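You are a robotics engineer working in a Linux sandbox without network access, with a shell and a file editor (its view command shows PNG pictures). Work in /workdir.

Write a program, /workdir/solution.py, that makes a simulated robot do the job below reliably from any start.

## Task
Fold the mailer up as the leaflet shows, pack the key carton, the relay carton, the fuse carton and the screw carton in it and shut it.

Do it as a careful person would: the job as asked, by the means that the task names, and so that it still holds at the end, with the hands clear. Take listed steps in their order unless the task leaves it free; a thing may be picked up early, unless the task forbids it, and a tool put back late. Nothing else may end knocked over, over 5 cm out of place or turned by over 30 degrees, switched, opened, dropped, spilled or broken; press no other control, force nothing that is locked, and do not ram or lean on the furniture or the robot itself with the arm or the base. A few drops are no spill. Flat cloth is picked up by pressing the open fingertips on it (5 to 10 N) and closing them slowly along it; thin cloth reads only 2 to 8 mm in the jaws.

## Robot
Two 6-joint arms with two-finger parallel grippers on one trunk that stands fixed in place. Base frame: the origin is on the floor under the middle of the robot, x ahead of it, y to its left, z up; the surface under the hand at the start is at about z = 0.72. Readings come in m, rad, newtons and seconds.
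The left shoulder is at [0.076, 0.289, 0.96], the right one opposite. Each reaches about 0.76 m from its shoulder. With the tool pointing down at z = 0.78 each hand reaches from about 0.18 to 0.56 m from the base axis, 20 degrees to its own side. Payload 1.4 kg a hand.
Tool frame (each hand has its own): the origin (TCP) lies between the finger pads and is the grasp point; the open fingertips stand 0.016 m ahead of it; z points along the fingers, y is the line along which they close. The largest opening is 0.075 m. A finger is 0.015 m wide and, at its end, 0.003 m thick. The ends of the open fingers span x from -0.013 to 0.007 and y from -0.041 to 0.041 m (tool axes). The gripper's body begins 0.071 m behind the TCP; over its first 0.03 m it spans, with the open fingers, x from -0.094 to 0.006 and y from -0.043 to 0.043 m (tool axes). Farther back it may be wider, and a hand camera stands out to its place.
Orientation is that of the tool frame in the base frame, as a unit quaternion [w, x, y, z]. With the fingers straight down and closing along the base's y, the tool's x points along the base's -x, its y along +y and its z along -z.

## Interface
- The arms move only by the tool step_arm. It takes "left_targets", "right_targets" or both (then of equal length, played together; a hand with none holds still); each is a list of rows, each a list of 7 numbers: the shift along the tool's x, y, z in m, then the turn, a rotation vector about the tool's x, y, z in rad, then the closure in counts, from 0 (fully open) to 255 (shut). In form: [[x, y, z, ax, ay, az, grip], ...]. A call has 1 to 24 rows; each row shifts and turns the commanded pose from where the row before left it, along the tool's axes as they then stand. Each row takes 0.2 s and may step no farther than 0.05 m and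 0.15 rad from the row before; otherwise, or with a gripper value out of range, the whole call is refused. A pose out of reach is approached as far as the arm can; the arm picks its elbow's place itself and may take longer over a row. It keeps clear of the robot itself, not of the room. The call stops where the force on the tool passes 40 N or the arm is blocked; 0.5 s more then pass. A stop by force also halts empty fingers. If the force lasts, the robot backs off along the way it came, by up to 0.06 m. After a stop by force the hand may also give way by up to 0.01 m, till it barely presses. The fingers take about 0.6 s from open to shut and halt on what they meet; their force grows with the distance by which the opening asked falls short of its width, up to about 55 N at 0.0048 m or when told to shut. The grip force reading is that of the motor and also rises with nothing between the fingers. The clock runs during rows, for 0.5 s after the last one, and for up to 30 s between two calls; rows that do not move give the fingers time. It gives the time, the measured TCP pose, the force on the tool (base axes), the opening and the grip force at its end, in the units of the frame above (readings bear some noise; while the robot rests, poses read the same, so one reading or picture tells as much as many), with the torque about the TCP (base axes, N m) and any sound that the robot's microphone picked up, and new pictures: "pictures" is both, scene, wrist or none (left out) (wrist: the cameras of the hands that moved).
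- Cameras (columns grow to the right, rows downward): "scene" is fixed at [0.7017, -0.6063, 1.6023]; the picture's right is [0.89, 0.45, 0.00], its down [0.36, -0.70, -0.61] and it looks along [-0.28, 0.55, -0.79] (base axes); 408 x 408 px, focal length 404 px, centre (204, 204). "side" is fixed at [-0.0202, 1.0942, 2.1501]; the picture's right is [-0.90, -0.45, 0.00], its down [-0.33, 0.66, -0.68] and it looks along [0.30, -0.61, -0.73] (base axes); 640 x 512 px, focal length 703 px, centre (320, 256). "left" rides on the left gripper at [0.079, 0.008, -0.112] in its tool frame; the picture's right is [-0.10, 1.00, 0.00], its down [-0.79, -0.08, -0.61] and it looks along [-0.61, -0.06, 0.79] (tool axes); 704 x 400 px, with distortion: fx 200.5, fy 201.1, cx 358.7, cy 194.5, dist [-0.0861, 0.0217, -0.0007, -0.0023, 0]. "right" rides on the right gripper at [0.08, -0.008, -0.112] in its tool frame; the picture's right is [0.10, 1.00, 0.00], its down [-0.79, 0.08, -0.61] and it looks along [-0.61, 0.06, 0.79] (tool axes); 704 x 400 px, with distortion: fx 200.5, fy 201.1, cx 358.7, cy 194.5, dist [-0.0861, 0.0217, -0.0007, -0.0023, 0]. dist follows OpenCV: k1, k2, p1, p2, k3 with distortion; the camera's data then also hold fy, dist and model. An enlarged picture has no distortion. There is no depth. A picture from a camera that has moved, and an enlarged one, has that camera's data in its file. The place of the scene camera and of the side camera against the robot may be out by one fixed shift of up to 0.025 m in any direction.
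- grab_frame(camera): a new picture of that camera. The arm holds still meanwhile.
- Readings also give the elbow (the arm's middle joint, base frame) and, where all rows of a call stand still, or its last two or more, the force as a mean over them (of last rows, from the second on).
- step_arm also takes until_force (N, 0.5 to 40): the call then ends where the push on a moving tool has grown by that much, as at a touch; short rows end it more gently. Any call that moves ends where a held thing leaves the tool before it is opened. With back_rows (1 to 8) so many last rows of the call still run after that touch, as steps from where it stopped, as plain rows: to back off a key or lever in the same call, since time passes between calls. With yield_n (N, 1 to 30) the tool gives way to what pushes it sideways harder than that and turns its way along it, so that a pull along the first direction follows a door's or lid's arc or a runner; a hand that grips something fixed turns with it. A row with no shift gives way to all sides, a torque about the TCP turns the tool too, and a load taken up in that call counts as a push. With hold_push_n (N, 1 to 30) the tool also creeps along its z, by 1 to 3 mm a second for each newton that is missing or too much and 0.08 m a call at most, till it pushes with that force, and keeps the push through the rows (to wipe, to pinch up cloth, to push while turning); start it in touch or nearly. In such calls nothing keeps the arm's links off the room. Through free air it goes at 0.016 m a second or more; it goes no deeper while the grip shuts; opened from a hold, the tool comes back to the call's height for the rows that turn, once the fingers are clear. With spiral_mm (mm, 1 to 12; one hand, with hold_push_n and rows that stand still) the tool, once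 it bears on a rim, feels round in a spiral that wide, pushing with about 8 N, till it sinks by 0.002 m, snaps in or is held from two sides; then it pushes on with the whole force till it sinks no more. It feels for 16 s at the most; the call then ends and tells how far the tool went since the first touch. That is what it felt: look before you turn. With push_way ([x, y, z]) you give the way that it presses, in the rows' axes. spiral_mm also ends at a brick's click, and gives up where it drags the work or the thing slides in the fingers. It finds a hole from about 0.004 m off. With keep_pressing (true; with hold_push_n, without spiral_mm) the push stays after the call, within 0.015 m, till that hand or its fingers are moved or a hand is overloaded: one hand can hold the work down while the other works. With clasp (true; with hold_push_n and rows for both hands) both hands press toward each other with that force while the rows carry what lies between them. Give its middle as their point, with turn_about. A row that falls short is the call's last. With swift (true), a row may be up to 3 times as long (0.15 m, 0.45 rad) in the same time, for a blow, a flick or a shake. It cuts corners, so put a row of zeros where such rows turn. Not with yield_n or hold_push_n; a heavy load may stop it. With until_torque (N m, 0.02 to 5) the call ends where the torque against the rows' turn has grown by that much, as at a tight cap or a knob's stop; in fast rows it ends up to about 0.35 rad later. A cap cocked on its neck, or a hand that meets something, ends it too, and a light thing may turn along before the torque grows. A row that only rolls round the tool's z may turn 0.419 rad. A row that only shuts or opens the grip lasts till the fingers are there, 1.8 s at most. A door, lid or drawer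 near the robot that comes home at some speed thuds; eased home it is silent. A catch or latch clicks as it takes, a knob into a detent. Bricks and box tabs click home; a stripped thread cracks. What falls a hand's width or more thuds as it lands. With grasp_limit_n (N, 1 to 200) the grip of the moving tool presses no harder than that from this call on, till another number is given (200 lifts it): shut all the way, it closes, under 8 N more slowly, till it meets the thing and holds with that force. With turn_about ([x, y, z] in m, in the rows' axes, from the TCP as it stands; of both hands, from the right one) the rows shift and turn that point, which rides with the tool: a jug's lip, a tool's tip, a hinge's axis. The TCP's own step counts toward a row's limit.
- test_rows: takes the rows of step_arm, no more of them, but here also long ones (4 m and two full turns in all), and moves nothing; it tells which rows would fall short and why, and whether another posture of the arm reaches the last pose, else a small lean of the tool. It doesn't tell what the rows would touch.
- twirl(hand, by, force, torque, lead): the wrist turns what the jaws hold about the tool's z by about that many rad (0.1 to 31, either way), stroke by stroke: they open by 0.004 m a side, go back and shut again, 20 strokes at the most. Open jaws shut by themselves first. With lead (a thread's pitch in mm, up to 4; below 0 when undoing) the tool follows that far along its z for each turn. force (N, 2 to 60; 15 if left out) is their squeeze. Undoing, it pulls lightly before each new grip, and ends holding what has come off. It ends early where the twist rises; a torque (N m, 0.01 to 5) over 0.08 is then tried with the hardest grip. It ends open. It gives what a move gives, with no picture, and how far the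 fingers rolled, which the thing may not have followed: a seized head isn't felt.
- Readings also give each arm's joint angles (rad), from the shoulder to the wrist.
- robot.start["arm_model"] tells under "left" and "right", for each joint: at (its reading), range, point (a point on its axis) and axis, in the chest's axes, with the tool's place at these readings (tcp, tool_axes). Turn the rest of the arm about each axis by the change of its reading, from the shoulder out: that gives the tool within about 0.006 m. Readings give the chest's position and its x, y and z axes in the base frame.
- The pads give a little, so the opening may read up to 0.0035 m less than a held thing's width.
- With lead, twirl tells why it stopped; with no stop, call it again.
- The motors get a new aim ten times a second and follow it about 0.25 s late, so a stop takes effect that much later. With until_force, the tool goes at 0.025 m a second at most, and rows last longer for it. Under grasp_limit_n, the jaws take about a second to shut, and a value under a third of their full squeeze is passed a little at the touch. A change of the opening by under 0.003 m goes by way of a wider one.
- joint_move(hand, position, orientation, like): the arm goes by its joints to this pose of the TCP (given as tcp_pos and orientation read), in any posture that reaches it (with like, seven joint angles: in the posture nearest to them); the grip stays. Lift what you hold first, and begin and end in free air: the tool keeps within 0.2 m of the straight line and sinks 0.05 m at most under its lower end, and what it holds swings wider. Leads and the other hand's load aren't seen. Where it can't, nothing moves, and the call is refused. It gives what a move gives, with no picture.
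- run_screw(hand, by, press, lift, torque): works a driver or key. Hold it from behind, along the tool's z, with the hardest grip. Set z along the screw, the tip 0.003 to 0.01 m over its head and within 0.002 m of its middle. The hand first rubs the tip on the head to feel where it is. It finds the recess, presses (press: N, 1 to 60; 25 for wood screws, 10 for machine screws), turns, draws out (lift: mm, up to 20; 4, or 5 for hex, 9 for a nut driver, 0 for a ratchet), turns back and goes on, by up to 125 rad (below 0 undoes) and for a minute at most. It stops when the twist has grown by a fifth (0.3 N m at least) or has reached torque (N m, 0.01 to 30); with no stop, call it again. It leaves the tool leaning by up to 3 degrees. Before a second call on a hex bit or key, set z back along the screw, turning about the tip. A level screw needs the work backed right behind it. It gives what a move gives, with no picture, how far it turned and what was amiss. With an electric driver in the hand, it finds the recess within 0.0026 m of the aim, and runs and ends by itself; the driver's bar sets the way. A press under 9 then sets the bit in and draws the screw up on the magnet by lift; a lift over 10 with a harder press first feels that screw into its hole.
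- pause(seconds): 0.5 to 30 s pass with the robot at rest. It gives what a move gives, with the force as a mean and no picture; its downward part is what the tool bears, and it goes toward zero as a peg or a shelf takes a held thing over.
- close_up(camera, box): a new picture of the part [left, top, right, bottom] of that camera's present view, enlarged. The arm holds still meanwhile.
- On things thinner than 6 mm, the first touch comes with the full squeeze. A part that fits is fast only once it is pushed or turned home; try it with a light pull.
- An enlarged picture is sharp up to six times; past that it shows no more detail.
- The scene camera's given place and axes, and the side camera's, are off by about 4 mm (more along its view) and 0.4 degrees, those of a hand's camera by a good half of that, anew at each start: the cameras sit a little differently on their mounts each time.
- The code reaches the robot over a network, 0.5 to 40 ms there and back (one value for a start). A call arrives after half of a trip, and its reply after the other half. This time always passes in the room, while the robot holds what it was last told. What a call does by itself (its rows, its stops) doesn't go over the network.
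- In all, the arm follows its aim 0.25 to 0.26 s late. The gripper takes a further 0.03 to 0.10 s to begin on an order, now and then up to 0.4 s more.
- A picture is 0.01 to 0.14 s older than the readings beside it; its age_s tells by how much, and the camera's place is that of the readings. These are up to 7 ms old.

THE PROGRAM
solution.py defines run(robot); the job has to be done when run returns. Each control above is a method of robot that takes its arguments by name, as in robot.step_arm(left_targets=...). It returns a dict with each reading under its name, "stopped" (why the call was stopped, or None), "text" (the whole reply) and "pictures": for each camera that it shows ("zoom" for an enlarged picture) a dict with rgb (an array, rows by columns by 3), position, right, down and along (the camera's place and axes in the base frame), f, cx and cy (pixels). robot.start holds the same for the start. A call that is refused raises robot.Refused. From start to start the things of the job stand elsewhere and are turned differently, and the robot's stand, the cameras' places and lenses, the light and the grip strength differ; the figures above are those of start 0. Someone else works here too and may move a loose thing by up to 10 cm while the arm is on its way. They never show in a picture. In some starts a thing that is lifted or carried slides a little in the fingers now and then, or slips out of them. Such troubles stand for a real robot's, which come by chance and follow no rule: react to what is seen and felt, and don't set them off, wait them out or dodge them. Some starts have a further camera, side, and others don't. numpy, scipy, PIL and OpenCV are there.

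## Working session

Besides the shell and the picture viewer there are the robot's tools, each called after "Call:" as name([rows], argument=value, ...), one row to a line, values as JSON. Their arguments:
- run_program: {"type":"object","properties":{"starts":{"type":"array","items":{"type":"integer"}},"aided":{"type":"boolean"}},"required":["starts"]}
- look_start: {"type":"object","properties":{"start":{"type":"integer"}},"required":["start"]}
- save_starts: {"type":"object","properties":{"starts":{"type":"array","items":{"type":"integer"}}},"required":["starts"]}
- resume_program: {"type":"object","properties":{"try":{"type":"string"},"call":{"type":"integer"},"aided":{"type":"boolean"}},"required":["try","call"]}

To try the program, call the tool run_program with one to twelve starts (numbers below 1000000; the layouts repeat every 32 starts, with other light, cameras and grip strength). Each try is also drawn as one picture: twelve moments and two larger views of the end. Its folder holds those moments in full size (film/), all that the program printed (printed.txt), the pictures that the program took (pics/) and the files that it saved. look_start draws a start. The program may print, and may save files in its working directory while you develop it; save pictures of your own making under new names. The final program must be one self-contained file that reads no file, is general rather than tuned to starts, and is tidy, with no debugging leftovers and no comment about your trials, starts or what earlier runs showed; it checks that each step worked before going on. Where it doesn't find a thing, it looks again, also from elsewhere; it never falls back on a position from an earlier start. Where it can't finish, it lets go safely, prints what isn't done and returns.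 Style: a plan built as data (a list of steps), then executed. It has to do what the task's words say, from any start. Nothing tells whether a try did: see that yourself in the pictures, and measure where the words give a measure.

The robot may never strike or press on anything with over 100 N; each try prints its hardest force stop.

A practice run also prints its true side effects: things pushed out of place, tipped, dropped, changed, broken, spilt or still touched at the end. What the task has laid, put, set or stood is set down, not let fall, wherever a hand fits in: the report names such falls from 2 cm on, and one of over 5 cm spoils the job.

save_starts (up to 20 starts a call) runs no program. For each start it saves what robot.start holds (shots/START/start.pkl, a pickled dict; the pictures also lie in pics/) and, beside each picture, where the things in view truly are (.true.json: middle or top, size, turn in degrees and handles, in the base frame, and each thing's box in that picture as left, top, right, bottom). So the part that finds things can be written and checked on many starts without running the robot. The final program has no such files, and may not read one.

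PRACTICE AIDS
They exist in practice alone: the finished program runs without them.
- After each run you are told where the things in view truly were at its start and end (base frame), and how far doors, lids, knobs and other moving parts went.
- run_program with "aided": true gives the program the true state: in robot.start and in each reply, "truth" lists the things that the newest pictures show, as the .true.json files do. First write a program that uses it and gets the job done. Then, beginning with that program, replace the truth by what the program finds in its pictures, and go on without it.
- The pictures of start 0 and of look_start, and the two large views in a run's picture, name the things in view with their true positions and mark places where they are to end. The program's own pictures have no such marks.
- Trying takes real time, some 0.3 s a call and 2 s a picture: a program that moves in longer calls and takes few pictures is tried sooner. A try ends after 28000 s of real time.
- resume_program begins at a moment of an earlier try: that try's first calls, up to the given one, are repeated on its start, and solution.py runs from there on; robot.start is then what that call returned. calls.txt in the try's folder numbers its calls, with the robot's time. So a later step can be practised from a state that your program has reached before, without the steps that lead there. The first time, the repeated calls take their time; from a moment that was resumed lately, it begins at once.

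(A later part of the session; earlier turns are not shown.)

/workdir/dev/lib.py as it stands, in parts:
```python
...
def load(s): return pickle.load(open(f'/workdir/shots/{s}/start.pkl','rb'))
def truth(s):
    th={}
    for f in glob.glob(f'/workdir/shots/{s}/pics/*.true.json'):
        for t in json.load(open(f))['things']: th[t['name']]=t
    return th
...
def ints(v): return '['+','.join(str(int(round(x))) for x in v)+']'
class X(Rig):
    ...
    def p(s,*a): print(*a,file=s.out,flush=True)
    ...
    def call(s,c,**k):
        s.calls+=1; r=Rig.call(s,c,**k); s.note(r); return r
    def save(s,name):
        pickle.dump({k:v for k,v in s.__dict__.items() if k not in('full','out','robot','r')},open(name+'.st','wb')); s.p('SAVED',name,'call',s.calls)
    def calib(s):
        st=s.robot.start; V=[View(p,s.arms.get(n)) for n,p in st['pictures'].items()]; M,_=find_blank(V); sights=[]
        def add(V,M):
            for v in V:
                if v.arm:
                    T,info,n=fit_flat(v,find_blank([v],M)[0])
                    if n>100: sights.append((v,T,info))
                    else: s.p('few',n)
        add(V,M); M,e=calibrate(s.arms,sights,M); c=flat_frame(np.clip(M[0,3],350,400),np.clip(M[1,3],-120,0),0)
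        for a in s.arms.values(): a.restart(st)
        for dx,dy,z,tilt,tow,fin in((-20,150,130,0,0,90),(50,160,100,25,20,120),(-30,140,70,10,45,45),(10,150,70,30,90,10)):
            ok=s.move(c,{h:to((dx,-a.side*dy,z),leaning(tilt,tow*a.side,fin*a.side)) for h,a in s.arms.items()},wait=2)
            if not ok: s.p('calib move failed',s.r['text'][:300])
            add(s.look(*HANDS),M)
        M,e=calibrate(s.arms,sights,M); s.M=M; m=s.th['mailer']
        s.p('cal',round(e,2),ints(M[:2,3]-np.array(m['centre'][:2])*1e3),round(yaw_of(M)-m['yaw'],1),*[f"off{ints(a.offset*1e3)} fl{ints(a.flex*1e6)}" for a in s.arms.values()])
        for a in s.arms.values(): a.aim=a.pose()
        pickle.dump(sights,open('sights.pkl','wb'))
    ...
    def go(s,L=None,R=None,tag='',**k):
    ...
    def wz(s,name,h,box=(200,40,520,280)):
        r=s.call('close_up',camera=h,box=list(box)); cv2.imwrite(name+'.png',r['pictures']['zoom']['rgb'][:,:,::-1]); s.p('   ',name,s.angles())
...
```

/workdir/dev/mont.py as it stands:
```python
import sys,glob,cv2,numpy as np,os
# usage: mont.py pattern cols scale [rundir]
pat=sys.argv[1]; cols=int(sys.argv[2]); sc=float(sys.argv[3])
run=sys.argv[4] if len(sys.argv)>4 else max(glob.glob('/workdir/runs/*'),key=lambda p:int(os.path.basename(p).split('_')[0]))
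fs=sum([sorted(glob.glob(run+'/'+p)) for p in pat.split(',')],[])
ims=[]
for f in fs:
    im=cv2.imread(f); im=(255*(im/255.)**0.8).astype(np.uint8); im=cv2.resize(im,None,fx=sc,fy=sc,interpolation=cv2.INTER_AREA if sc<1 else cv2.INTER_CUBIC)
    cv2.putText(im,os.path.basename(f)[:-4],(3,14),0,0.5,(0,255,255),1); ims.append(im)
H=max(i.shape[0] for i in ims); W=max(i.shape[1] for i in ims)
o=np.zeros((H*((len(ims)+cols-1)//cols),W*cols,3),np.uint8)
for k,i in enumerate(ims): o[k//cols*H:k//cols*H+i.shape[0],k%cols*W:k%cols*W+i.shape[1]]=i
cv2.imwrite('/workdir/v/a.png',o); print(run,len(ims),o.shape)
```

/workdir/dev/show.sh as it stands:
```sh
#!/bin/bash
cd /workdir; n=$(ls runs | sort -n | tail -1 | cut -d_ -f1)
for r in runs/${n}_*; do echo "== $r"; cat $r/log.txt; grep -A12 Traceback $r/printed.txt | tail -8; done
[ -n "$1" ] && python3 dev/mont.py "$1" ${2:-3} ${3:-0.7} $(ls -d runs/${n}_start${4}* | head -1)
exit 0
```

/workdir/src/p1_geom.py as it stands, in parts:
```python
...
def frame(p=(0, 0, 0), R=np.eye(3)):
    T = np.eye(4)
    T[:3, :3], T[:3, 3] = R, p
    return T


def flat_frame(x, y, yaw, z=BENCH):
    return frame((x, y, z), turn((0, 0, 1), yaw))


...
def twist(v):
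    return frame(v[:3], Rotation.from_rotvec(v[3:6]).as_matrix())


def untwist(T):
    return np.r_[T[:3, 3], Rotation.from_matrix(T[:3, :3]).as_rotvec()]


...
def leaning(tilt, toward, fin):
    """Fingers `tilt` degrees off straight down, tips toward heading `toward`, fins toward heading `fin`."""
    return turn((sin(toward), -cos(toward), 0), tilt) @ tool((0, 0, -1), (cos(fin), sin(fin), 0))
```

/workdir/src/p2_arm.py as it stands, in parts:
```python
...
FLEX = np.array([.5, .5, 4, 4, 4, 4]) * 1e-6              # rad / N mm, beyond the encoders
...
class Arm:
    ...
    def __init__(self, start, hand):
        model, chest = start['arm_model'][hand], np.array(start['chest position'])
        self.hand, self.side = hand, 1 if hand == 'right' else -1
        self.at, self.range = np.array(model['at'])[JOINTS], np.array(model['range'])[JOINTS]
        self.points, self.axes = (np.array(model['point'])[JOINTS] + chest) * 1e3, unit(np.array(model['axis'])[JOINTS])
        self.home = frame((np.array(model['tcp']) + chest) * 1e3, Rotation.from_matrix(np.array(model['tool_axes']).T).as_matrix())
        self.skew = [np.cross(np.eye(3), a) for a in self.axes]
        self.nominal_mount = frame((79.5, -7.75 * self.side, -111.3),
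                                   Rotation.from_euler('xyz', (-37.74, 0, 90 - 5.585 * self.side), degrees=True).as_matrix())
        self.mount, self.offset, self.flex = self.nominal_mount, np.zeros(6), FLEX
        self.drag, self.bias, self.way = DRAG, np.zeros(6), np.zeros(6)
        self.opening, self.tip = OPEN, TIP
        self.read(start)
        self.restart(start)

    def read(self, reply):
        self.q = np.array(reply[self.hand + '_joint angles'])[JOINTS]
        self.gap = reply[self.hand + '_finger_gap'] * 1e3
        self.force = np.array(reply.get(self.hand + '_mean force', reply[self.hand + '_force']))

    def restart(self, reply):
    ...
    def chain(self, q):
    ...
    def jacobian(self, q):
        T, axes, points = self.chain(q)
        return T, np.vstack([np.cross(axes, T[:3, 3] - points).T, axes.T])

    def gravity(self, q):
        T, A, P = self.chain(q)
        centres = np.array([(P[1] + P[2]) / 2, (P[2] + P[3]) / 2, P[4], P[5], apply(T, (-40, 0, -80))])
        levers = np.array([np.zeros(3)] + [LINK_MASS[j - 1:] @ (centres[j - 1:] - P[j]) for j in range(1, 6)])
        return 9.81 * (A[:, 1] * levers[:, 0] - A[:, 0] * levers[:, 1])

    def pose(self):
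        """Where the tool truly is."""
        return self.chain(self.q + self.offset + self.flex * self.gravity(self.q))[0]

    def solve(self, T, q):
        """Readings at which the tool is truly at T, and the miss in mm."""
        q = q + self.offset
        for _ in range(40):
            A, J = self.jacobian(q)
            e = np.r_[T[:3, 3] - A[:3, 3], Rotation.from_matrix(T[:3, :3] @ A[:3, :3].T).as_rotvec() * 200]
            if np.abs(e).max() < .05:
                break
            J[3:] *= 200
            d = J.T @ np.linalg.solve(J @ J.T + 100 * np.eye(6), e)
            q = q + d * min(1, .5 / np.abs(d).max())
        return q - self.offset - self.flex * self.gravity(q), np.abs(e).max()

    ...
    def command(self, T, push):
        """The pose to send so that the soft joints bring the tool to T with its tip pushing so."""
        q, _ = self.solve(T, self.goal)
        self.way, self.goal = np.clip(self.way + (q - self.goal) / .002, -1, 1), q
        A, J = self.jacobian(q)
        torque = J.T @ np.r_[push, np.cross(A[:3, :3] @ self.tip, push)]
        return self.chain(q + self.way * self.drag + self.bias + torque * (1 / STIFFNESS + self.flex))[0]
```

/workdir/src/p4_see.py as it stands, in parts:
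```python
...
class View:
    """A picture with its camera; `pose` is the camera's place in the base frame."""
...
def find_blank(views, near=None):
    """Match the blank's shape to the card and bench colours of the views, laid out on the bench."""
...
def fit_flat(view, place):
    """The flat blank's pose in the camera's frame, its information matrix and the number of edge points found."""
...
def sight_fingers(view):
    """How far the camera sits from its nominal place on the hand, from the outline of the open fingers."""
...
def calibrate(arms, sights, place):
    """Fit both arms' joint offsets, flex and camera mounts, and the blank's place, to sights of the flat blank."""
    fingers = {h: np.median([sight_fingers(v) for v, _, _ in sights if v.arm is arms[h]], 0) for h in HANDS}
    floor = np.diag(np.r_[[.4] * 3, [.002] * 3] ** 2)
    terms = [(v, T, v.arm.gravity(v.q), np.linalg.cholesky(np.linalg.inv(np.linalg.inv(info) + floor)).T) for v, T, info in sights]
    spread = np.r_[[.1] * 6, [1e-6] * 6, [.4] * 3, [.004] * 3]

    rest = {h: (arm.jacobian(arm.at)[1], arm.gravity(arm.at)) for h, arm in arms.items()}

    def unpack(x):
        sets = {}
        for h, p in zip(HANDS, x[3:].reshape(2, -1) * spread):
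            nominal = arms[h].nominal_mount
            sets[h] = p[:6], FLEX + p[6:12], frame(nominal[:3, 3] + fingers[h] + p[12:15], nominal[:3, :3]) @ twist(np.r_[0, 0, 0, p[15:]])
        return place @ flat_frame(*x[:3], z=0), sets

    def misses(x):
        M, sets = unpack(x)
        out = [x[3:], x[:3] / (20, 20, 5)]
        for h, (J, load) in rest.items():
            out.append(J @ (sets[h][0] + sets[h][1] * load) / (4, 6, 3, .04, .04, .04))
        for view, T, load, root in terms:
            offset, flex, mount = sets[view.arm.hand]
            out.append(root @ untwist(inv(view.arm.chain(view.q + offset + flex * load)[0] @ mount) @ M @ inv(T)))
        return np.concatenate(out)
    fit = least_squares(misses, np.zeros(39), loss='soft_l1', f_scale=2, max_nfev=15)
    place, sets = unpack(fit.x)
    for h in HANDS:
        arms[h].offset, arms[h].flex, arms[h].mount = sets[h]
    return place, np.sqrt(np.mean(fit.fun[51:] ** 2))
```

Call:
run_program(starts=[28,4], aided=true)

```text
start 28: the program ran to its end; ended at 37 s after 29 calls; force stops 0; side effects: none; picture: runs/017_start28/film.png
truly, at the start (base frame, m): mailer middle [0.373, -0.12, 0.721], turned -91.0 degrees; key carton middle [0.305, 0.154, 0.728], turned -101.0 degrees; mailer inside top [0.377, -0.12, 0.723], turned -91.0 degrees; relay carton middle [0.5, 0.094, 0.73], turned -6.0 degrees; fuse carton middle [0.466, -0.332, 0.728], turned -17.0 degrees; screw carton middle [0.334, -0.416, 0.728], turned -169.0 degrees; mailer left front ear middle [0.283, 0.009, 0.721], turned to -0.0 degrees (shut 90.0, open 0.0); mailer left outer wall middle [0.375, 0.015, 0.721], turned to 0.0 degrees (shut 90.0, open 0.0); mailer left wall top middle [0.376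, 0.05, 0.721], turned to 0.0 degrees (shut 90.0, open 0.0); mailer right front ear middle [0.28, -0.246, 0.721], turned to -0.0 degrees (shut 90.0, open 0.0); mailer front wall middle [0.28, -0.119, 0.721], turned to 0.0 degrees (shut 90.0, open 0.0); mailer right outer wall middle [0.371, -0.255, 0.721], turned to 0.0 degrees (shut 90.0, open 0.0); mailer left inner wall middle [0.376, 0.084, 0.721], turned to 0.0 degrees (shut 90.0, open 0.0); mailer right wall top middle [0.371, -0.29, 0.721], turned to 0.0 degrees (shut 90.0, open 0.0); mailer right inner wall middle [0.37, -0.324, 0.721], turned to 0.0 degrees (shut 90.0, open 0.0); mailer right back ear middle [0.463, -0.249, 0.721], turned to 0.0 degrees (shut 90.0, open 0.0)
truly, at the end (base frame, m): mailer middle [0.37, -0.119, 0.722], turned -91.0 degrees; key carton middle [0.305, 0.154, 0.728], turned -101.0 degrees; mailer inside top [0.374, -0.119, 0.723], turned -91.0 degrees; relay carton middle [0.5, 0.094, 0.73], turned -6.0 degrees; fuse carton middle [0.466, -0.332, 0.728], turned -17.0 degrees; screw carton middle [0.334, -0.416, 0.728], turned -169.0 degrees; mailer front wall middle [0.277, -0.117, 0.722], turned to 0.1 degrees (shut 90.0, open 0.0); mailer right front ear middle [0.275, -0.245, 0.722], turned to 0.0 degrees (shut 90.0, open 0.0); mailer right outer wall middle [0.367, -0.254, 0.722], turned to 0.2 degrees (shut 90.0, open 0.0); mailer left wall top middle [0.373, 0.051, 0.722], turned to -0.0 degrees (shut 90.0, open 0.0); mailer right wall top middle [0.366, -0.289, 0.722], turned to -0.0 degrees (shut 90.0, open 0.0); mailer left outer wall middle [0.372, 0.016, 0.722], turned to 0.0 degrees (shut 90.0, open 0.0); mailer left inner wall middle [0.374, 0.085, 0.722], turned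 to 0.0 degrees (shut 90.0, open 0.0); mailer back wall middle [0.463, -0.121, 0.722], turned to -0.0 degrees (shut 90.0, open 0.0); mailer left back ear middle [0.464, 0.006, 0.722], turned to 0.0 degrees (shut 90.0, open 0.0); mailer left front ear middle [0.281, 0.01, 0.722], turned to 0.0 degrees (shut 90.0, open 0.0)
truly, parts that move: mailer left front ear turns from 90 (shut) to 0 (open) degrees: -0 at the start, -0 to -0 on the way, 0 at the end; mailer left outer wall turns from 90 (shut) to 0 (open) degrees: 0 at the start, 0 to 0 on the way, 0 at the end; mailer left wall top turns from 90 (shut) to 0 (open) degrees: 0 at the start, 0 to 0 on the way, -0 at the end; mailer right front ear turns from 90 (shut) to 0 (open) degrees: -0 at the start, -0 to -0 on the way, 0 at the end; mailer front wall turns from 90 (shut) to 0 (open) degrees: 0 at the start, 0 to 0.2 on the way, 0.1 at the end; mailer right outer wall turns from 90 (shut) to 0 (open) degrees: 0 at the start, 0 to 0.4 on the way, 0.2 at the end; mailer left inner wall turns from 90 (shut) to 0 (open) degrees: 0 at the start, 0 to 0 on the way, 0 at the end; mailer right wall top turns from 90 (shut) to 0 (open) degrees: 0 at the start, 0 to 0 on the way, -0 at the end

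start 4: the program ran to its end; ended at 37 s after 29 calls; force stops 0; side effects: none; picture: runs/017_start4/film.png
truly, at the start (base frame, m): mailer middle [0.416, -0.079, 0.721], turned -95.0 degrees; key carton middle [0.417, 0.318, 0.728], turned -143.0 degrees; mailer inside top [0.42, -0.079, 0.723], turned -95.0 degrees; relay carton middle [0.53, 0.238, 0.73], turned -26.0 degrees; fuse carton middle [0.547, -0.324, 0.728], turned 35.0 degrees; screw carton middle [0.354, -0.48, 0.728], turned -142.0 degrees; mailer left front ear middle [0.335, 0.056, 0.721], turned to -0.0 degrees (shut 90.0, open 0.0); mailer front wall middle [0.323, -0.071, 0.721], turned to 0.0 degrees (shut 90.0, open 0.0); mailer left outer wall middle [0.427, 0.056, 0.721], turned to 0.0 degrees (shut 90.0, open 0.0); mailer left wall top middle [0.43, 0.091, 0.721], turned to 0.0 degrees (shut 90.0, open 0.0); mailer right front ear middle [0.314, -0.198, 0.721], turned to -0.0 degrees (shut 90.0, open 0.0); mailer left inner wall middle [0.433, 0.125, 0.721], turned to 0.0 degrees (shut 90.0, open 0.0); mailer right outer wall middle [0.405, -0.213, 0.721], turned to 0.0 degrees (shut 90.0, open 0.0); mailer right wall top middle [0.402, -0.248, 0.721], turned to 0.0 degrees (shut 90.0, open 0.0); mailer right inner wall middle [0.399, -0.282, 0.721], turned to 0.0 degrees (shut 90.0, open 0.0); mailer left back ear middle [0.518, 0.041, 0.721], turned to 0.0 degrees (shut 90.0, open 0.0)
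truly, at the end (base frame, m): mailer middle [0.417, -0.08, 0.722], turned -95.0 degrees; key carton middle [0.417, 0.318, 0.728], turned -143.0 degrees; mailer inside top [0.421, -0.08, 0.723], turned -95.0 degrees; relay carton middle [0.53, 0.238, 0.73], turned -26.0 degrees; fuse carton middle [0.547, -0.324, 0.728], turned 35.0 degrees; screw carton middle [0.354, -0.48, 0.728], turned -142.0 degrees; mailer right wall top middle [0.402, -0.249, 0.722], turned to 0.7 degrees (shut 90.0, open 0.0); mailer right inner wall middle [0.399, -0.283, 0.723], turned to 1.0 degrees (shut 90.0, open 0.0); mailer right outer wall middle [0.405, -0.214, 0.722], turned to 0.0 degrees (shut 90.0, open 0.0); mailer right back ear middle [0.497, -0.215, 0.722], turned to -0.0 degrees (shut 90.0, open 0.0); mailer right front ear middle [0.314, -0.199, 0.722], turned to 0.0 degrees (shut 90.0, open 0.0); mailer left wall top middle [0.432, 0.089, 0.722], turned to 0.0 degrees (shut 90.0, open 0.0); mailer left outer wall middle [0.428, 0.055, 0.722], turned to -0.0 degrees (shut 90.0, open 0.0); mailer left inner wall middle [0.435, 0.123, 0.722], turned to 0.0 degrees (shut 90.0, open 0.0); mailer left front ear middle [0.336, 0.055, 0.722], turned to 0.0 degrees (shut 90.0, open 0.0); mailer left back ear middle [0.519, 0.039, 0.722], turned to 0.0 degrees (shut 90.0, open 0.0)
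truly, parts that move: mailer left front ear turns from 90 (shut) to 0 (open) degrees: -0 at the start, -0 to -0 on the way, 0 at the end; mailer front wall turns from 90 (shut) to 0 (open) degrees: 0 at the start, 0 to 0 on the way, 0 at the end; mailer left outer wall turns from 90 (shut) to 0 (open) degrees: 0 at the start, 0 to 0 on the way, -0 at the end; mailer left wall top turns from 90 (shut) to 0 (open) degrees: 0 at the start, 0 to 0 on the way, 0 at the end; mailer right front ear turns from 90 (shut) to 0 (open) degrees: -0 at the start, -0 to -0 on the way, 0 at the end; mailer left inner wall turns from 90 (shut) to 0 (open) degrees: 0 at the start, 0 to 0 on the way, 0 at the end; mailer right outer wall turns from 90 (shut) to 0 (open) degrees: 0 at the start, -0.1 to 0 on the way, 0 at the end; mailer right wall top turns from 90 (shut) to 0 (open) degrees: 0 at the start, 0 to 0.7 on the way, 0.7 at the end
```

```bash
cd /workdir; dev/show.sh 'z*.png' 4 0.5 28
```

```text
== runs/017_start28
cal 0.93 [-2,-2] -0.7 off[24,-4,-7,-33,23,-80] fl[0,0,4,4,4,4] off[-5,-12,-1,2,16,66] fl[0,1,4,4,4,4]
SAVED s0 call 12
pre t=17.3 L[-149,0,150] e[1,0,0] F[0,0,-1] R[40,-52,41] e[0,0,1] F[1,0,1] 
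low t=18.8 R[41,-54,7] e[1,-2,-1] F[0,0,1] 
press t=20.7 R[42,-60,1] e[2,-9,-2] F[0,3,23] 
    z00  M[-2,2,1],1,0
pinch t=27.4 R[42,-59,1] e[2,-8,-2] F[-1,1,23] gap72.7 
    z01  M[-2,2,1],1,0
SAVED s1 call 18
roll-5 t=28.7 R[42,-51,1] e[2,0,-2] F[0,2,19] gap57.1 
    z10  M[-2,1,1],1,0
roll-15 t=30.6 R[40,-40,-3] e[0,11,-6] F[0,2,12] gap28.8 
    z11  M[-3,0,2],1,0
roll-30 t=32.5 R[39,-31,-15] e[-1,21,-18] F[1,1,11] 
    z12  M[-3,-1,2],1,0
roll-45 t=34.4 R[40,-34,-23] e[0,18,-26] F[2,-1,12] 
    z13  M[-3,-1,2],1,0
SAVED s2 call 26
open t=36.0 R[42,-62,2] e[2,-11,-1] F[-1,0,9] 
up t=37.3 R[38,-53,48] e[-2,-1,-2] F[0,1,0] !!room[ 0.47  0.97  1.37  1.52  1.21 -1.27] 
    z20  M[-3,-1,2],1,0
== runs/017_start4
cal 0.93 [-3,20] 3.7 off[-48,15,-19,97,24,6] fl[0,0,4,4,4,4] off[52,-32,7,-69,-13,-5] fl[0,1,4,4,4,4]
SAVED s0 call 12
pre t=15.9 L[-151,0,149] e[-1,0,-1] F[1,1,-2] R[165,0,41] e[2,0,1] F[1,-1,2] 
low t=17.5 R[164,-1,8] e[1,-1,0] F[0,0,0] 
press t=19.4 R[167,-1,2] e[4,-1,-1] F[-1,-1,24] 
    z00  M[20,3,1],-4,0
pinch t=26.2 R[166,-1,3] e[3,-1,0] F[-1,-1,24] gap69.7 
    z01  M[21,3,2],-4,0
SAVED s1 call 18
roll-5 t=27.6 R[161,-1,2] e[-2,-1,-1] F[0,-2,21] gap56.1 
    z10 riw=1 M[21,3,2],-4,0
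roll-15 t=30.0 R[144,1,-2] e[-19,1,-5] F[-5,-2,18] gap18.3 
    z11 riw=1 M[21,3,2],-4,0
roll-30 t=32.0 R[138,3,-11] e[-25,3,-14] F[-3,-2,16] 
    z12 riw=1 M[22,3,2],-4,0
roll-45 t=34.0 R[141,3,-20] e[-22,3,-23] F[-2,-2,15] 
    z13 riw=1 M[22,3,2],-4,0
SAVED s2 call 26
open t=35.6 R[168,1,5] e[5,1,2] F[-1,2,13] 
up t=36.9 R[165,2,51] e[2,2,1] F[0,2,-1] 
    z20 riw=1 rwt=1 M[21,4,2],-4,0
runs/017_start28 7 (396, 1408, 3)
```

View /workdir/v/a.png

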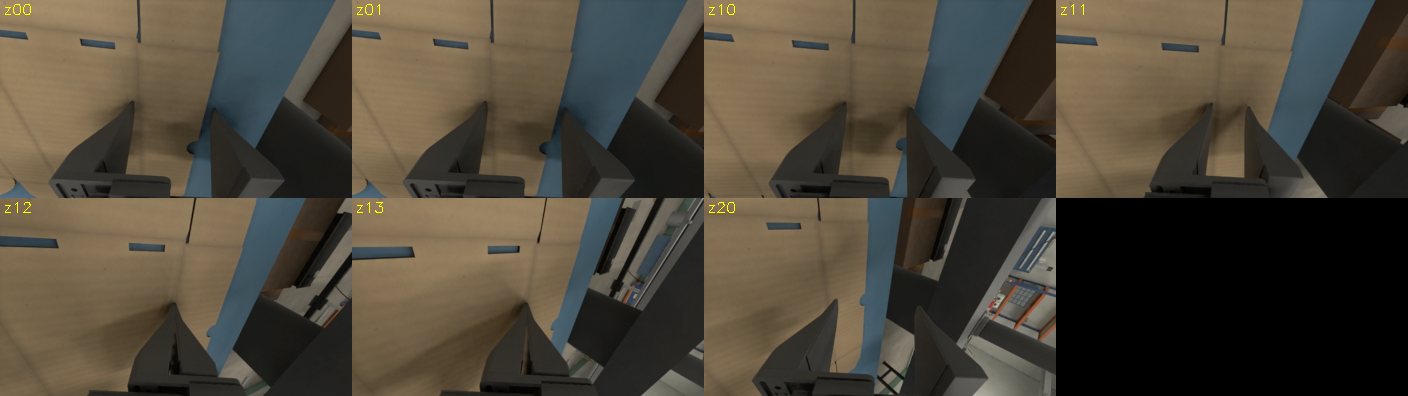

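```bash
cd /workdir/dev; cat > t6.py <<'E'
from lib import *
for s in (4,28):
  S=pickle.load(open(f'/workdir/runs/016_start{s}/sights.pkl','rb'))+pickle.load(open(f'/workdir/runs/017_start{s}/sights.pkl','rb'))[4:6]
  m=truth(s)['mailer']; G=flat_frame(*np.array(m['centre'][:2])*1e3,m['yaw'])
  for h in HANDS:
    D=[(v,T) for v,T,_ in S if v.arm.hand==h]; a=D[0][0].arm; sh=np.median([sight_fingers(v) for v,_ in D],0)
    for mode in ('off','+rot','+trans','+base'):
        def res(p):
            mt=frame(sh+p[12:15]*(mode=='+trans'))@a.nominal_mount@twist(np.r_[0,0,0,p[6:9]*(mode!='off')]/1e3)
            B=twist(np.r_[0,0,p[9],p[10]/1e3,p[11]/1e3,0]*(mode=='+base'))
            return np.r_[np.ravel([untwist(inv(G)@B@a.chain(v.q+p[:6]/1e3+FLEX*a.gravity(v.q))[0]@mt@T)*[1,1,1,200,200,200] for v,T in D]),p*.01]
        r=least_squares(res,np.zeros(15)); print(s,h,mode,ints(r.x),np.sqrt((r.fun[:-15].reshape(-1,6)**2).mean(0)))
    if s==4: print(r.fun[:-15].reshape(-1,6))
E
python3 t6.py
```

```text
4 left off [-20,68,-111,125,24,-21,0,0,0,0,0,0,0,0,0] [3.54 3.32 2.16 1.59 1.23 2.45]
4 left +rot [-22,76,-122,135,25,-10,-8,-5,13,0,0,0,0,0,0] [3.5  2.83 2.07 1.36 1.11 2.25]
4 left +trans [-24,56,-110,138,25,-13,-7,-8,11,0,0,0,-2,1,6] [2.48 3.4  1.58 1.87 1.13 2.11]
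4 left +base [11,-57,14,102,38,-4,-4,0,-2,-6,6,32,0,0,0] [0.8  0.55 1.13 0.44 0.74 0.96]
[[ 0.1  -0.66 -0.39 -0.56 -1.03 -1.3 ]
 [ 1.31 -0.34  0.99 -0.78 -0.81 -0.58]
 [-0.98 -0.48  0.18 -0.26  0.05  1.24]
 [ 0.68 -0.25  0.46 -0.39 -0.51  0.23]
 [-0.02  0.27 -2.28 -0.01  1.13  0.55]
 [-0.81  0.96  1.03  0.16  0.17  1.29]]
4 right off [4,-59,51,-83,-9,10,0,0,0,0,0,0,0,0,0] [1.78 0.92 2.28 0.6  0.52 0.96]
4 right +rot [4,-60,53,-84,-10,3,-1,-4,5,0,0,0,0,0,0] [1.67 0.97 2.25 0.58 0.56 1.01]
4 right +trans [7,-45,47,-90,-10,6,-1,-5,4,0,0,0,2,1,-4] [1.22 1.26 1.78 0.98 0.57 0.98]
4 right +base [-8,10,-14,-69,-14,2,-3,-1,-2,0,-1,-17,0,0,0] [0.42 0.22 0.36 0.22 0.27 0.34]
[[-0.19 -0.13 -0.6   0.31 -0.33  0.63]
 [ 0.53 -0.21  0.01  0.18 -0.36  0.29]
 [-0.54  0.04  0.55  0.12  0.25 -0.23]
 [-0.44  0.41  0.3  -0.06  0.27 -0.25]
 [ 0.26  0.14 -0.04 -0.09  0.23 -0.08]
 [ 0.41 -0.22 -0.22 -0.38 -0.13 -0.29]]
28 left off [19,-12,-1,-36,23,-74,0,0,0,0,0,0,0,0,0] [0.47 1.1  1.06 0.81 0.9  0.78]
28 left +rot [20,-10,-4,-33,26,-71,-4,-4,-1,0,0,0,0,0,0] [0.4  0.62 0.82 0.68 0.59 0.76]
28 left +trans [20,-12,0,-36,26,-37,-1,-25,27,0,0,0,-1,4,0] [0.26 0.55 0.68 0.74 0.52 0.8 ]
28 left +base [8,-18,5,-35,20,-85,-4,0,-4,-2,5,-3,0,0,0] [0.38 0.43 0.65 0.47 0.31 0.62]
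28 right off [-3,0,-17,6,12,60,0,0,0,0,0,0,0,0,0] [1.25 1.51 1.23 0.81 0.66 0.42]
28 right +rot [0,0,-19,6,18,61,-4,4,5,0,0,0,0,0,0] [1.27 0.64 1.04 0.22 0.48 0.5 ]
28 right +trans [-2,-7,-18,11,18,31,-5,-13,28,0,0,0,-1,3,2] [0.98 0.91 0.72 0.35 0.52 0.54]
28 right +base [3,-39,20,-3,18,56,-3,0,10,1,0,9,0,0,0] [0.52 0.39 0.6  0.24 0.64 0.38]
```

```bash
cd /workdir/dev; cat > t7.py <<'E'
from lib import *
sets=[]
for s in (4,28):
  S=pickle.load(open(f'/workdir/runs/016_start{s}/sights.pkl','rb'))+pickle.load(open(f'/workdir/runs/017_start{s}/sights.pkl','rb'))[4:6]
  m=truth(s)['mailer']; G=flat_frame(*np.array(m['centre'][:2])*1e3,m['yaw'])
  for h in HANDS: sets.append((s,h,G,[(v.q,T) for v,T,_ in S if v.arm.hand==h]))
for s in (27,10):
  m=truth(s)['mailer']; G=flat_frame(*np.array(m['centre'][:2])*1e3,m['yaw']); st=load(s); D={h:[] for h in HANDS}
  for h,r in pickle.load(open(f'/workdir/runs/010_start{s}/shots.pkl','rb')):
    a=Arm(st,h); a.read(r); v=View(r['pictures'][h],a); T,info,n=fit_flat(v,find_blank([v],G)[0])
    if n>100: D[h].append((v.q,T))
  for h in HANDS: sets.append((s,h,G,D[h]))
pickle.dump(sets,open('sets.pkl','wb'))
E
python3 t7.py; cat > t8.py <<'E'
from lib import *
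sets=pickle.load(open('sets.pkl','rb'))
def chain(a,q,tilt):
    R,p=np.eye(3),np.zeros(3)
    for d,axis,pt,K,t in zip(q-a.at,a.axes,a.points,a.skew,tilt):
        P=R@pt+p; R=R@(np.eye(3)+np.cross(np.eye(3),t-axis*(t@axis)))@(np.eye(3)+np.sin(d)*K+(1-np.cos(d))*K@K); p=P-R@pt
    return frame(p,R)@a.home
for s,h,G,D in sets:
    st=load(s); a=Arm(st,h); sh=sight_fingers(View(st['pictures'][h],a)); L=[a.gravity(q) for q,_ in D]; o=f'{s} {h[0]} {len(D)}'
    for mode in ('off','flex','gain','tilt0','tilts','sgn'):
        def res(p):
            mt=frame(sh)@a.nominal_mount@twist(np.r_[0,0,0,p[6:9]]/1e3); B=G@flat_frame(p[9],p[10],p[11],0); e=p[12:]/1e3; tilt=np.zeros((6,3))
            if mode=='tilt0': tilt[0]=e[:3]
            if mode=='tilts': tilt=e.reshape(6,3)
            f=lambda q,l:q+p[:6]/1e3+FLEX*l+(e*l/1e3*.3 if mode=='flex' else e*(q-a.at) if mode=='gain' else e*np.tanh(l/100) if mode=='sgn' else 0)
            return np.r_[np.ravel([untwist(inv(B)@chain(a,f(q,l),tilt)@mt@T)*[1,1,1,200,200,200] for (q,T),l in zip(D,L)]),p[:6]*.01,p[6:9]*.12,p[9:12]*[1.5,1.5,1.5],p[12:]*.03]
        n=12+{'off':0,'tilt0':3,'tilts':18}.get(mode,6); r=least_squares(res,np.zeros(n)); o+=f" | {mode} {np.sqrt((r.fun[:-n]**2).mean()):.2f}"
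        if mode in('gain','flex'): o+=ints(r.x[12:])
    print(o)
E
python3 t8.py
```

```text
4 l 6 | off 1.26 | flex 0.82[0,-14,10,29,-41,-1] | gain 0.59[-30,-30,-3,-8,3,3] | tilt0 1.13 | tilts 0.91 | sgn 1.14
4 r 6 | off 0.91 | flex 0.56[0,10,-8,5,14,1] | gain 0.53[5,24,9,7,-5,0] | tilt0 0.88 | tilts 0.71 | sgn 0.85
28 l 6 | off 0.59 | flex 0.54[0,-7,-6,-1,-7,-1] | gain 0.49[-1,-10,2,1,0,3] | tilt0 0.46 | tilts 0.33 | sgn 0.58
28 r 6 | off 0.65 | flex 0.39[0,-9,-13,-5,-41,0] | gain 0.30[-10,-4,5,-1,15,2] | tilt0 0.50 | tilts 0.37 | sgn 0.57
27 l 14 | off 0.86 | flex 0.82[0,-1,-2,20,-17,0] | gain 0.75[-10,-1,1,-5,-1,1] | tilt0 0.79 | tilts 0.66 | sgn 0.81
27 r 14 | off 0.79 | flex 0.70[0,-3,7,18,-18,-1] | gain 0.62[-12,-12,-5,-9,-2,1] | tilt0 0.71 | tilts 0.65 | sgn 0.69
10 l 14 | off 1.15 | flex 1.05[0,-4,3,23,-45,2] | gain 0.84[-22,-12,-2,-7,0,2] | tilt0 1.08 | tilts 0.73 | sgn 1.07
10 r 14 | off 1.43 | flex 1.22[0,-8,9,28,-82,-2] | gain 0.96[-28,-18,1,-8,7,4] | tilt0 1.28 | tilts 0.67 | sgn 1.31
```

```bash
cd /workdir/src; python3 - <<'E'
s=open('p4_see.py').read()
s=s.replace("spread = np.r_[[.1] * 6, [1e-6] * 6,","spread = np.r_[[.1] * 6, [.015] * 6,").replace("FLEX + p[6:12]","p[6:12]")
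s=s.replace("offset, flex, mount = sets","offset, gain, mount = sets").replace("view.q + offset + flex * load)","view.q + offset + gain * (view.q - view.arm.at) + FLEX * load)")
s=s.replace("sets[h][1] * load","FLEX * load").replace("arms[h].flex","arms[h].gain").replace("joint offsets, flex and","joint offsets, gains and")
open('p4_see.py','w').write(s)
s=open('p2_arm.py').read()
s=s.replace("self.mount, self.offset, self.flex = self.nominal_mount, np.zeros(6), FLEX","self.mount, self.offset, self.gain = self.nominal_mount, np.zeros(6), np.zeros(6)")
s=s.replace('''    def pose(self):
        """Where the tool truly is."""
        return self.chain(self.q + self.offset + self.flex * self.gravity(self.q))[0]
''','''    def error(self, q):
        """By how much the joints truly stand beyond the readings q."""
        return self.offset + self.gain * (q - self.at) + FLEX * self.gravity(q)

    def pose(self):
        """Where the tool truly is."""
        return self.chain(self.q + self.error(self.q))[0]
''').replace("q = q + self.offset\n","q = q + self.error(q)\n").replace("q - self.offset - self.flex * self.gravity(q)","q - self.error(q - self.error(q))").replace("+ self.flex))","+ FLEX))")
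open('p2_arm.py','w').write(s)
E
cd ../dev; sed -i 's/ fl{ints(a.flex\*1e6)}/ g{ints(a.gain*1e3)}/' lib.py; cat > t4.py <<'E'
from lib import *
for s in (4,28):
    S=pickle.load(open(f'/workdir/runs/017_start{s}/sights.pkl','rb')); arms={v.arm.hand:v.arm for v,_,_ in S}
    m=truth(s)['mailer']; G=flat_frame(*np.array(m['centre'][:2])*1e3,m['yaw'])
    t0=time.time(); M,e=calibrate(arms,S,G); print(time.time()-t0,e,untwist(inv(G)@M),[ints(a.offset*1e3)+ints(a.gain*1e3) for a in arms.values()])
E
python3 t4.py
cat > /workdir/solution.py <<'E'
import sys; sys.path.insert(0,'/workdir/dev')
from lib import *
def run(robot):
    x=X(robot); x.calib(); x.save('s0')
    if x.start==28: p,out,fin=(40,-50.5),-90,180
    else: p,out,fin=(160,0),0,90
    R=lambda t: leaning(t,out+180,fin)
    sy=np.sign(R(0)[:2,1]@[cos(out),sin(out)]); t=(1,-39*sy,16)
    x.go(to((-150,0,150)),to((*p,40),R(3),opening=75,tip=t),tag='pre')
    x.go(R=[to((*p,8),speed=10),to((*p,2),push=(0,0,-2),speed=3)],tag='low')
    x.go(R=to((*p,2),push=(0,0,-20)),speed=4,tag='press',wait=2)
    x.wz('z00','right')
    x.go(R=to((*p,2),push=(0,0,-20),opening=0),tag='pinch',wait=1,grasp_limit_n=11)
    x.wz('z01','right')
    x.save('s1')
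    t=(1,-36.5*sy,16)
    for k,a in enumerate((0,-3,-8,-20,-35)):
        x.go(R=to((*p,2),R(a),push=(0,0,-20),tip=t),spin=.008 if k<2 else .04,tag=f'roll{a}'); x.wz(f'z1{k}','right'); x.p(x.r['text'].count('x') and '', x.arms['right'].gap)
        if x.arms['right'].gap<50: break
    x.save('s2')
    x.go(R=to((*p,3),push=(0,0,-10),opening=75),tag='open',wait=3)
    x.go(R=to((*p,50)),tag='up'); x.wz('z20','right')
E
```

```text
1.1076254844665527 0.7658471973401649 [-16.65  -2.98   0.     0.     0.     0.06] ['[42,-29,7,-67,-13,-8][-3,8,0,2,1,1]', '[-47,23,-37,103,23,6][-15,-13,4,-1,-5,1]']
1.070516586303711 0.7131272612054458 [ 3.07  0.25  0.    0.    0.   -0.01] ['[-11,-6,-12,5,17,64][-7,0,2,0,12,1]', '[22,0,-20,-32,22,-80][-4,-10,-5,-8,3,3]']
```

Call:
run_program(starts=[28,4], aided=true)

```text
start 28: the program ran to its end; ended at 39 s after 31 calls; force stops 0; side effects: none; picture: runs/018_start28/film.png
truly, at the start (base frame, m): mailer middle [0.373, -0.12, 0.721], turned -91.0 degrees; key carton middle [0.305, 0.154, 0.728], turned -101.0 degrees; mailer inside top [0.377, -0.12, 0.723], turned -91.0 degrees; relay carton middle [0.5, 0.094, 0.73], turned -6.0 degrees; fuse carton middle [0.466, -0.332, 0.728], turned -17.0 degrees; screw carton middle [0.334, -0.416, 0.728], turned -169.0 degrees; mailer left front ear middle [0.283, 0.009, 0.721], turned to -0.0 degrees (shut 90.0, open 0.0); mailer left outer wall middle [0.375, 0.015, 0.721], turned to 0.0 degrees (shut 90.0, open 0.0); mailer left wall top middle [0.376, 0.05, 0.721], turned to 0.0 degrees (shut 90.0, open 0.0); mailer right front ear middle [0.28, -0.246, 0.721], turned to -0.0 degrees (shut 90.0, open 0.0); mailer front wall middle [0.28, -0.119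, 0.721], turned to 0.0 degrees (shut 90.0, open 0.0); mailer right outer wall middle [0.371, -0.255, 0.721], turned to 0.0 degrees (shut 90.0, open 0.0); mailer left inner wall middle [0.376, 0.084, 0.721], turned to 0.0 degrees (shut 90.0, open 0.0); mailer right wall top middle [0.371, -0.29, 0.721], turned to 0.0 degrees (shut 90.0, open 0.0); mailer right inner wall middle [0.37, -0.324, 0.721], turned to 0.0 degrees (shut 90.0, open 0.0); mailer right back ear middle [0.463, -0.249, 0.721], turned to 0.0 degrees (shut 90.0, open 0.0)
truly, at the end (base frame, m): mailer middle [0.373, -0.12, 0.722], turned -91.0 degrees; key carton middle [0.305, 0.154, 0.728], turned -101.0 degrees; mailer inside top [0.377, -0.12, 0.723], turned -91.0 degrees; relay carton middle [0.5, 0.094, 0.73], turned -6.0 degrees; fuse carton middle [0.466, -0.332, 0.728], turned -17.0 degrees; screw carton middle [0.334, -0.416, 0.728], turned -169.0 degrees; mailer front wall middle [0.28, -0.118, 0.727], turned to 9.4 degrees (shut 90.0, open 0.0); mailer right front ear middle [0.279, -0.245, 0.726], turned to 0.0 degrees (shut 90.0, open 0.0); mailer right outer wall middle [0.37, -0.255, 0.722], turned to 0.4 degrees (shut 90.0, open 0.0); mailer left wall top middle [0.376, 0.05, 0.722], turned to -0.0 degrees (shut 90.0, open 0.0); mailer left outer wall middle [0.375, 0.015, 0.722], turned to 0.0 degrees (shut 90.0, open 0.0); mailer right wall top middle [0.369, -0.289, 0.722], turned to -0.0 degrees (shut 90.0, open 0.0); mailer left inner wall middle [0.376, 0.084, 0.722], turned to -0.0 degrees (shut 90.0, open 0.0); mailer left front ear middle [0.284, 0.009, 0.726], turned to 0.0 degrees (shut 90.0, open 0.0); mailer back wall middle [0.466, -0.121, 0.722], turned to -0.1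 degrees (shut 90.0, open 0.0); mailer left back ear middle [0.467, 0.006, 0.722], turned to 0.0 degrees (shut 90.0, open 0.0)
truly, parts that move: mailer left front ear turns from 90 (shut) to 0 (open) degrees: -0 at the start, -0 to -0 on the way, 0 at the end; mailer left outer wall turns from 90 (shut) to 0 (open) degrees: 0 at the start, 0 to 0 on the way, 0 at the end; mailer left wall top turns from 90 (shut) to 0 (open) degrees: 0 at the start, 0 to 0 on the way, -0 at the end; mailer right front ear turns from 90 (shut) to 0 (open) degrees: -0 at the start, -0 to -0 on the way, 0 at the end; mailer front wall turns from 90 (shut) to 0 (open) degrees: 0 at the start, 0 to 24.8 on the way, 9.4 at the end; mailer right outer wall turns from 90 (shut) to 0 (open) degrees: 0 at the start, 0 to 0.5 on the way, 0.4 at the end; mailer left inner wall turns from 90 (shut) to 0 (open) degrees: 0 at the start, 0 to 0 on the way, -0 at the end; mailer right wall top turns from 90 (shut) to 0 (open) degrees: 0 at the start, 0 to 0 on the way, -0 at the end

start 4: the program ran to its end; ended at 40 s after 31 calls; force stops 0; side effects: none; picture: runs/018_start4/film.png
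truly, at the start (base frame, m): mailer middle [0.416, -0.079, 0.721], turned -95.0 degrees; key carton middle [0.417, 0.318, 0.728], turned -143.0 degrees; mailer inside top [0.42, -0.079, 0.723], turned -95.0 degrees; relay carton middle [0.53, 0.238, 0.73], turned -26.0 degrees; fuse carton middle [0.547, -0.324, 0.728], turned 35.0 degrees; screw carton middle [0.354, -0.48, 0.728], turned -142.0 degrees; mailer left front ear middle [0.335, 0.056, 0.721], turned to -0.0 degrees (shut 90.0, open 0.0); mailer front wall middle [0.323, -0.071, 0.721], turned to 0.0 degrees (shut 90.0, open 0.0); mailer left outer wall middle [0.427, 0.056, 0.721], turned to 0.0 degrees (shut 90.0, open 0.0); mailer left wall top middle [0.43, 0.091, 0.721], turned to 0.0 degrees (shut 90.0, open 0.0); mailer right front ear middle [0.314, -0.198, 0.721], turned to -0.0 degrees (shut 90.0, open 0.0); mailer left inner wall middle [0.433, 0.125, 0.721], turned to 0.0 degrees (shut 90.0, open 0.0); mailer right outer wall middle [0.405, -0.213, 0.721], turned to 0.0 degrees (shut 90.0, open 0.0); mailer right wall top middle [0.402, -0.248, 0.721], turned to 0.0 degrees (shut 90.0, open 0.0); mailer right inner wall middle [0.399, -0.282, 0.721], turned to 0.0 degrees (shut 90.0, open 0.0); mailer left back ear middle [0.518, 0.041, 0.721], turned to 0.0 degrees (shut 90.0, open 0.0)
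truly, at the end (base frame, m): mailer middle [0.416, -0.079, 0.722], turned -95.0 degrees; key carton middle [0.417, 0.318, 0.728], turned -143.0 degrees; mailer inside top [0.42, -0.079, 0.723], turned -95.0 degrees; relay carton middle [0.53, 0.238, 0.73], turned -26.0 degrees; fuse carton middle [0.547, -0.324, 0.728], turned 35.0 degrees; screw carton middle [0.354, -0.48, 0.728], turned -142.0 degrees; mailer right inner wall middle [0.399, -0.281, 0.728], turned to 11.4 degrees (shut 90.0, open 0.0); mailer right wall top middle [0.401, -0.248, 0.722], turned to 0.7 degrees (shut 90.0, open 0.0); mailer right outer wall middle [0.404, -0.213, 0.722], turned to -0.0 degrees (shut 90.0, open 0.0); mailer right back ear middle [0.496, -0.213, 0.722], turned to 0.0 degrees (shut 90.0, open 0.0); mailer right front ear middle [0.314, -0.198, 0.722], turned to -0.0 degrees (shut 90.0, open 0.0); mailer left wall top middle [0.43, 0.091, 0.722], turned to -0.0 degrees (shut 90.0, open 0.0); mailer left outer wall middle [0.427, 0.056, 0.722], turned to 0.0 degrees (shut 90.0, open 0.0); mailer left inner wall middle [0.433, 0.125, 0.722], turned to -0.0 degrees (shut 90.0, open 0.0); mailer left back ear middle [0.518, 0.041, 0.722], turned to 0.0 degrees (shut 90.0, open 0.0); mailer left front ear middle [0.335, 0.056, 0.722], turned to 0.0 degrees (shut 90.0, open 0.0)
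truly, parts that move: mailer left front ear turns from 90 (shut) to 0 (open) degrees: -0 at the start, -0 to -0 on the way, 0 at the end; mailer front wall turns from 90 (shut) to 0 (open) degrees: 0 at the start, 0 to 0 on the way, 0 at the end; mailer left outer wall turns from 90 (shut) to 0 (open) degrees: 0 at the start, 0 to 0 on the way, 0 at the end; mailer left wall top turns from 90 (shut) to 0 (open) degrees: 0 at the start, 0 to 0 on the way, -0 at the end; mailer right front ear turns from 90 (shut) to 0 (open) degrees: -0 at the start, -0 to -0 on the way, -0 at the end; mailer left inner wall turns from 90 (shut) to 0 (open) degrees: 0 at the start, 0 to 0 on the way, -0 at the end; mailer right outer wall turns from 90 (shut) to 0 (open) degrees: 0 at the start, -0.2 to 0 on the way, -0 at the end; mailer right wall top turns from 90 (shut) to 0 (open) degrees: 0 at the start, 0 to 11.7 on the way, 0.7 at the end
```

```bash
cd /workdir; dev/show.sh 'z*.png' 4 0.5 28
```

```text
== runs/018_start28
cal 0.65 [0,-3] -0.8 off[21,-1,-17,-32,22,-80] g[-7,-9,-7,-7,4,3] off[-9,-5,-14,5,16,65] g[-10,-2,3,-2,12,2]
SAVED s0 call 12
pre t=17.1 L[-149,-1,149] e[1,-1,-1] F[0,0,-1] R[40,-52,40] e[0,-1,0] F[1,0,1] 
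low t=19.0 R[42,-55,3] e[2,-5,1] F[0,0,7] 
press t=20.9 R[42,-60,0] e[2,-9,-2] F[0,3,25] 
    z00  M[-3,0,1],1,0
pinch t=26.6 R[42,-59,0] e[2,-9,-2] F[-1,1,25] gap70.1 
    z01  M[-3,-1,2],1,0
SAVED s1 call 18
roll0 t=28.8 R[41,-57,1] e[1,-6,-1] F[-3,-3,23] gap66.8 
    z10 F=2 M[-3,-1,1],1,0
 66.8
roll-3 t=30.9 R[41,-56,1] e[1,-6,-1] F[-1,-2,21] gap66.8 
    z11 F=6 M[-3,-1,1],1,0
 66.8
roll-8 t=32.2 R[42,-56,0] e[2,-6,-2] F[-1,-2,22] gap66.3 
    z12 F=12 M[-3,-1,1],1,0
 66.3
roll-20 t=34.2 R[42,-54,0] e[2,-4,-2] F[0,-2,21] gap65.7 
    z13 F=25 M[-3,-1,1],1,0
 65.69999999999999
roll-35 t=36.4 R[40,-45,-9] e[0,5,-11] F[0,0,15] gap37.4 
    z14 F=9 M[-3,0,2],1,0
 37.400000000000006
SAVED s2 call 28
open t=38.1 R[41,-60,3] e[1,-9,0] F[-1,0,9] 
up t=39.4 R[37,-51,50] e[-3,0,0] F[0,1,0] 
    z20 F=9 M[-3,0,2],1,0
== runs/018_start4
cal 0.62 [-1,17] 3.5 off[-46,23,-38,101,23,7] g[-12,-11,3,-2,-3,2] off[42,-27,4,-67,-13,-8] g[-1,10,-1,-1,0,1]
SAVED s0 call 12
pre t=15.9 L[-150,0,149] e[0,0,-1] F[0,1,-2] R[161,-1,41] e[1,-1,1] F[1,-1,2] 
low t=17.9 R[162,-2,2] e[2,-2,0] F[0,0,5] 
press t=19.8 R[164,-1,1] e[4,-1,-1] F[0,-1,25] 
    z00 rwt=1 M[17,2,1],-3,0
pinch t=25.6 R[162,-2,2] e[2,-2,0] F[-1,-1,25] gap67.9 
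    z01 rwt=1 M[18,2,2],-3,0
SAVED s1 call 18
roll0 t=27.8 R[163,-2,1] e[3,-2,-1] F[2,-1,22] gap67.9 
    z10 rwt=2 M[18,2,2],-3,0
 67.9
roll-3 t=30.5 R[163,-2,1] e[3,-2,-1] F[3,-1,25] gap67.6 
    z11 riw=2 rwt=4 M[18,2,2],-3,0
 67.6
roll-8 t=31.9 R[163,-2,1] e[3,-2,-1] F[1,-2,23] gap67.5 
    z12 riw=6 rwt=6 M[18,2,1],-3,0
 67.5
roll-20 t=34.4 R[161,-1,2] e[1,-1,0] F[0,-2,22] gap66.8 
    z13 riw=13 rwt=12 M[18,2,1],-3,0
 66.8
roll-35 t=36.6 R[161,-1,-1] e[1,-1,-3] F[2,-1,22] gap62.7 
    z14 riw=34 rwt=7 M[17,2,2],-3,0
 62.7
SAVED s2 call 28
open t=38.4 R[166,-1,3] e[6,-1,0] F[1,0,9] 
up t=39.7 R[162,0,50] e[2,0,0] F[0,0,-1] 
    z20 riw=11 rwt=1 M[17,2,2],-3,0
runs/018_start28 8 (396, 1408, 3)
```

```bash
cd /workdir/src; python3 - <<'E'
s=open('p2_arm.py').read()
s=s.replace('''        return self.chain(self.q + self.error(self.q))[0]
''','''        load = self.jacobian(self.q)[1].T @ np.r_[self.force, self.torque] * (np.linalg.norm(self.force) > 6)
        return self.chain(self.q + self.error(self.q) + FLEX * load)[0]
''').replace('''        self.force = np.array(reply.get(self.hand + '_mean force', reply[self.hand + '_force']))
''','''        self.force, self.torque = np.array(reply[self.hand + '_force']), np.array(reply[self.hand + '_torque']) * 1e3
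''')
open('p2_arm.py','w').write(s)
E
tail -32 /workdir/runs/018_start28/full.txt | head -28 | cut -c1-150
cat > /workdir/solution.py <<'E'
import sys; sys.path.insert(0,'/workdir/dev')
from lib import *
def run(robot):
    x=X(robot,'/workdir/runs/018_start28/s2.st')
    for a in x.arms.values(): a.torque=np.zeros(3)
    p=(40,-50)
    x.go(R=to((*p,3),push=(0,0,-5),opening=75),tag='open',wait=3,grasp_limit_n=200)
    x.go(R=to((*p,50)),tag='up')
    x.go(to((-65,25,40),leaning(32,15,90),opening=0),to((60,-134,30),leaning(10,90,180),tip=(1,37.5,16)),tag='pre')
    x.go([to((-65,25,8),speed=10),to((-65,25,2),push=(0,0,-2),speed=3),to((-65,25,2),push=(0,0,-16))],[to((60,-132,3),speed=8)],tag='hold')
    x.wz('z00','right')
    def arc(a,r=63,below=8,f=0): return to((60,-61.5-r*cos(a),r*sin(a)-below),push=(0,f*cos(a),-f*sin(a)))
    x.go(R=[arc(10,f=4),arc(20,f=4),arc(35,f=2,below=10),arc(50,below=14)],speed=5,tag='arc'); x.wz('z01','right')
    def face(a,r=48): return to((60,-61.5-r*cos(a)-1.4*sin(a),1.4+r*sin(a)-1.4*cos(a)))
    for k,a in enumerate((70,90,120,150,170)):
        x.go(R=[face(b) for b in range(max(a-60,50),a+1,10)],speed=8,tag=f'to{a}'); x.wz(f'z1{k}a','right')
        x.go(R=[face(b) for b in range(a,max(a-81,0),-20)],speed=15,tag='back'); x.wz(f'z1{k}b','right')
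    x.call('pause',seconds=30); x.wz('z2','right')
    x.save('s3')
E
```

```text
right_torque: [0.03, -0.16, 0.0]
right_finger_gap: 0.0745
right_grasp_force: 0.0
right_joint angles: [0.503, 0.934, 0.0, 1.6, 1.194, 1.246, -1.201]
right_elbow: [0.2653, -0.1897, 1.1171]
right joints allow a turn about the tool's z of: [3.316, -0.698]
chest position: [-0.0002, -0.0002, 0.9601]
chest axes: [[1.0, 0.0, 0.0001], [0.0, 1.0, -0.0001], [-0.0001, 0.0001, 1.0]]

t: 39.4
left_tcp_pos: [0.3786, 0.0378, 0.8904]
left_orientation: [0.008, 0.055, 0.963, -0.263]
left_force: [0.7, -0.4, -1.7]
left_torque: [-0.05, 0.01, -0.01]
left_finger_gap: 0.0754
left_grasp_force: 0.0
left_joint angles: [0.464, 0.52, 0.0, 1.621, 0.756, 1.093, 0.41]
left_elbow: [0.1931, 0.2331, 1.1892]
right_tcp_pos: [0.3009, -0.1522, 0.8018]
right_orientation: [0.195, 0.688, -0.658, -0.235]
right_force: [0.5, -0.1, -0.3]
right_torque: [0.03, -0.02, 0.01]
right_finger_gap: 0.075
right_grasp_force: 0.0
right_joint angles: [0.503, 0.81, 0.0, 1.583, 1.29, 1.25, -1.203]
right_elbow: [0.2459, -0.1994, 1.142]
right joints allow a turn about the tool's z of: [3.316, -0.698]
chest position: [-0.0001, -0.0002, 0.9601]
```

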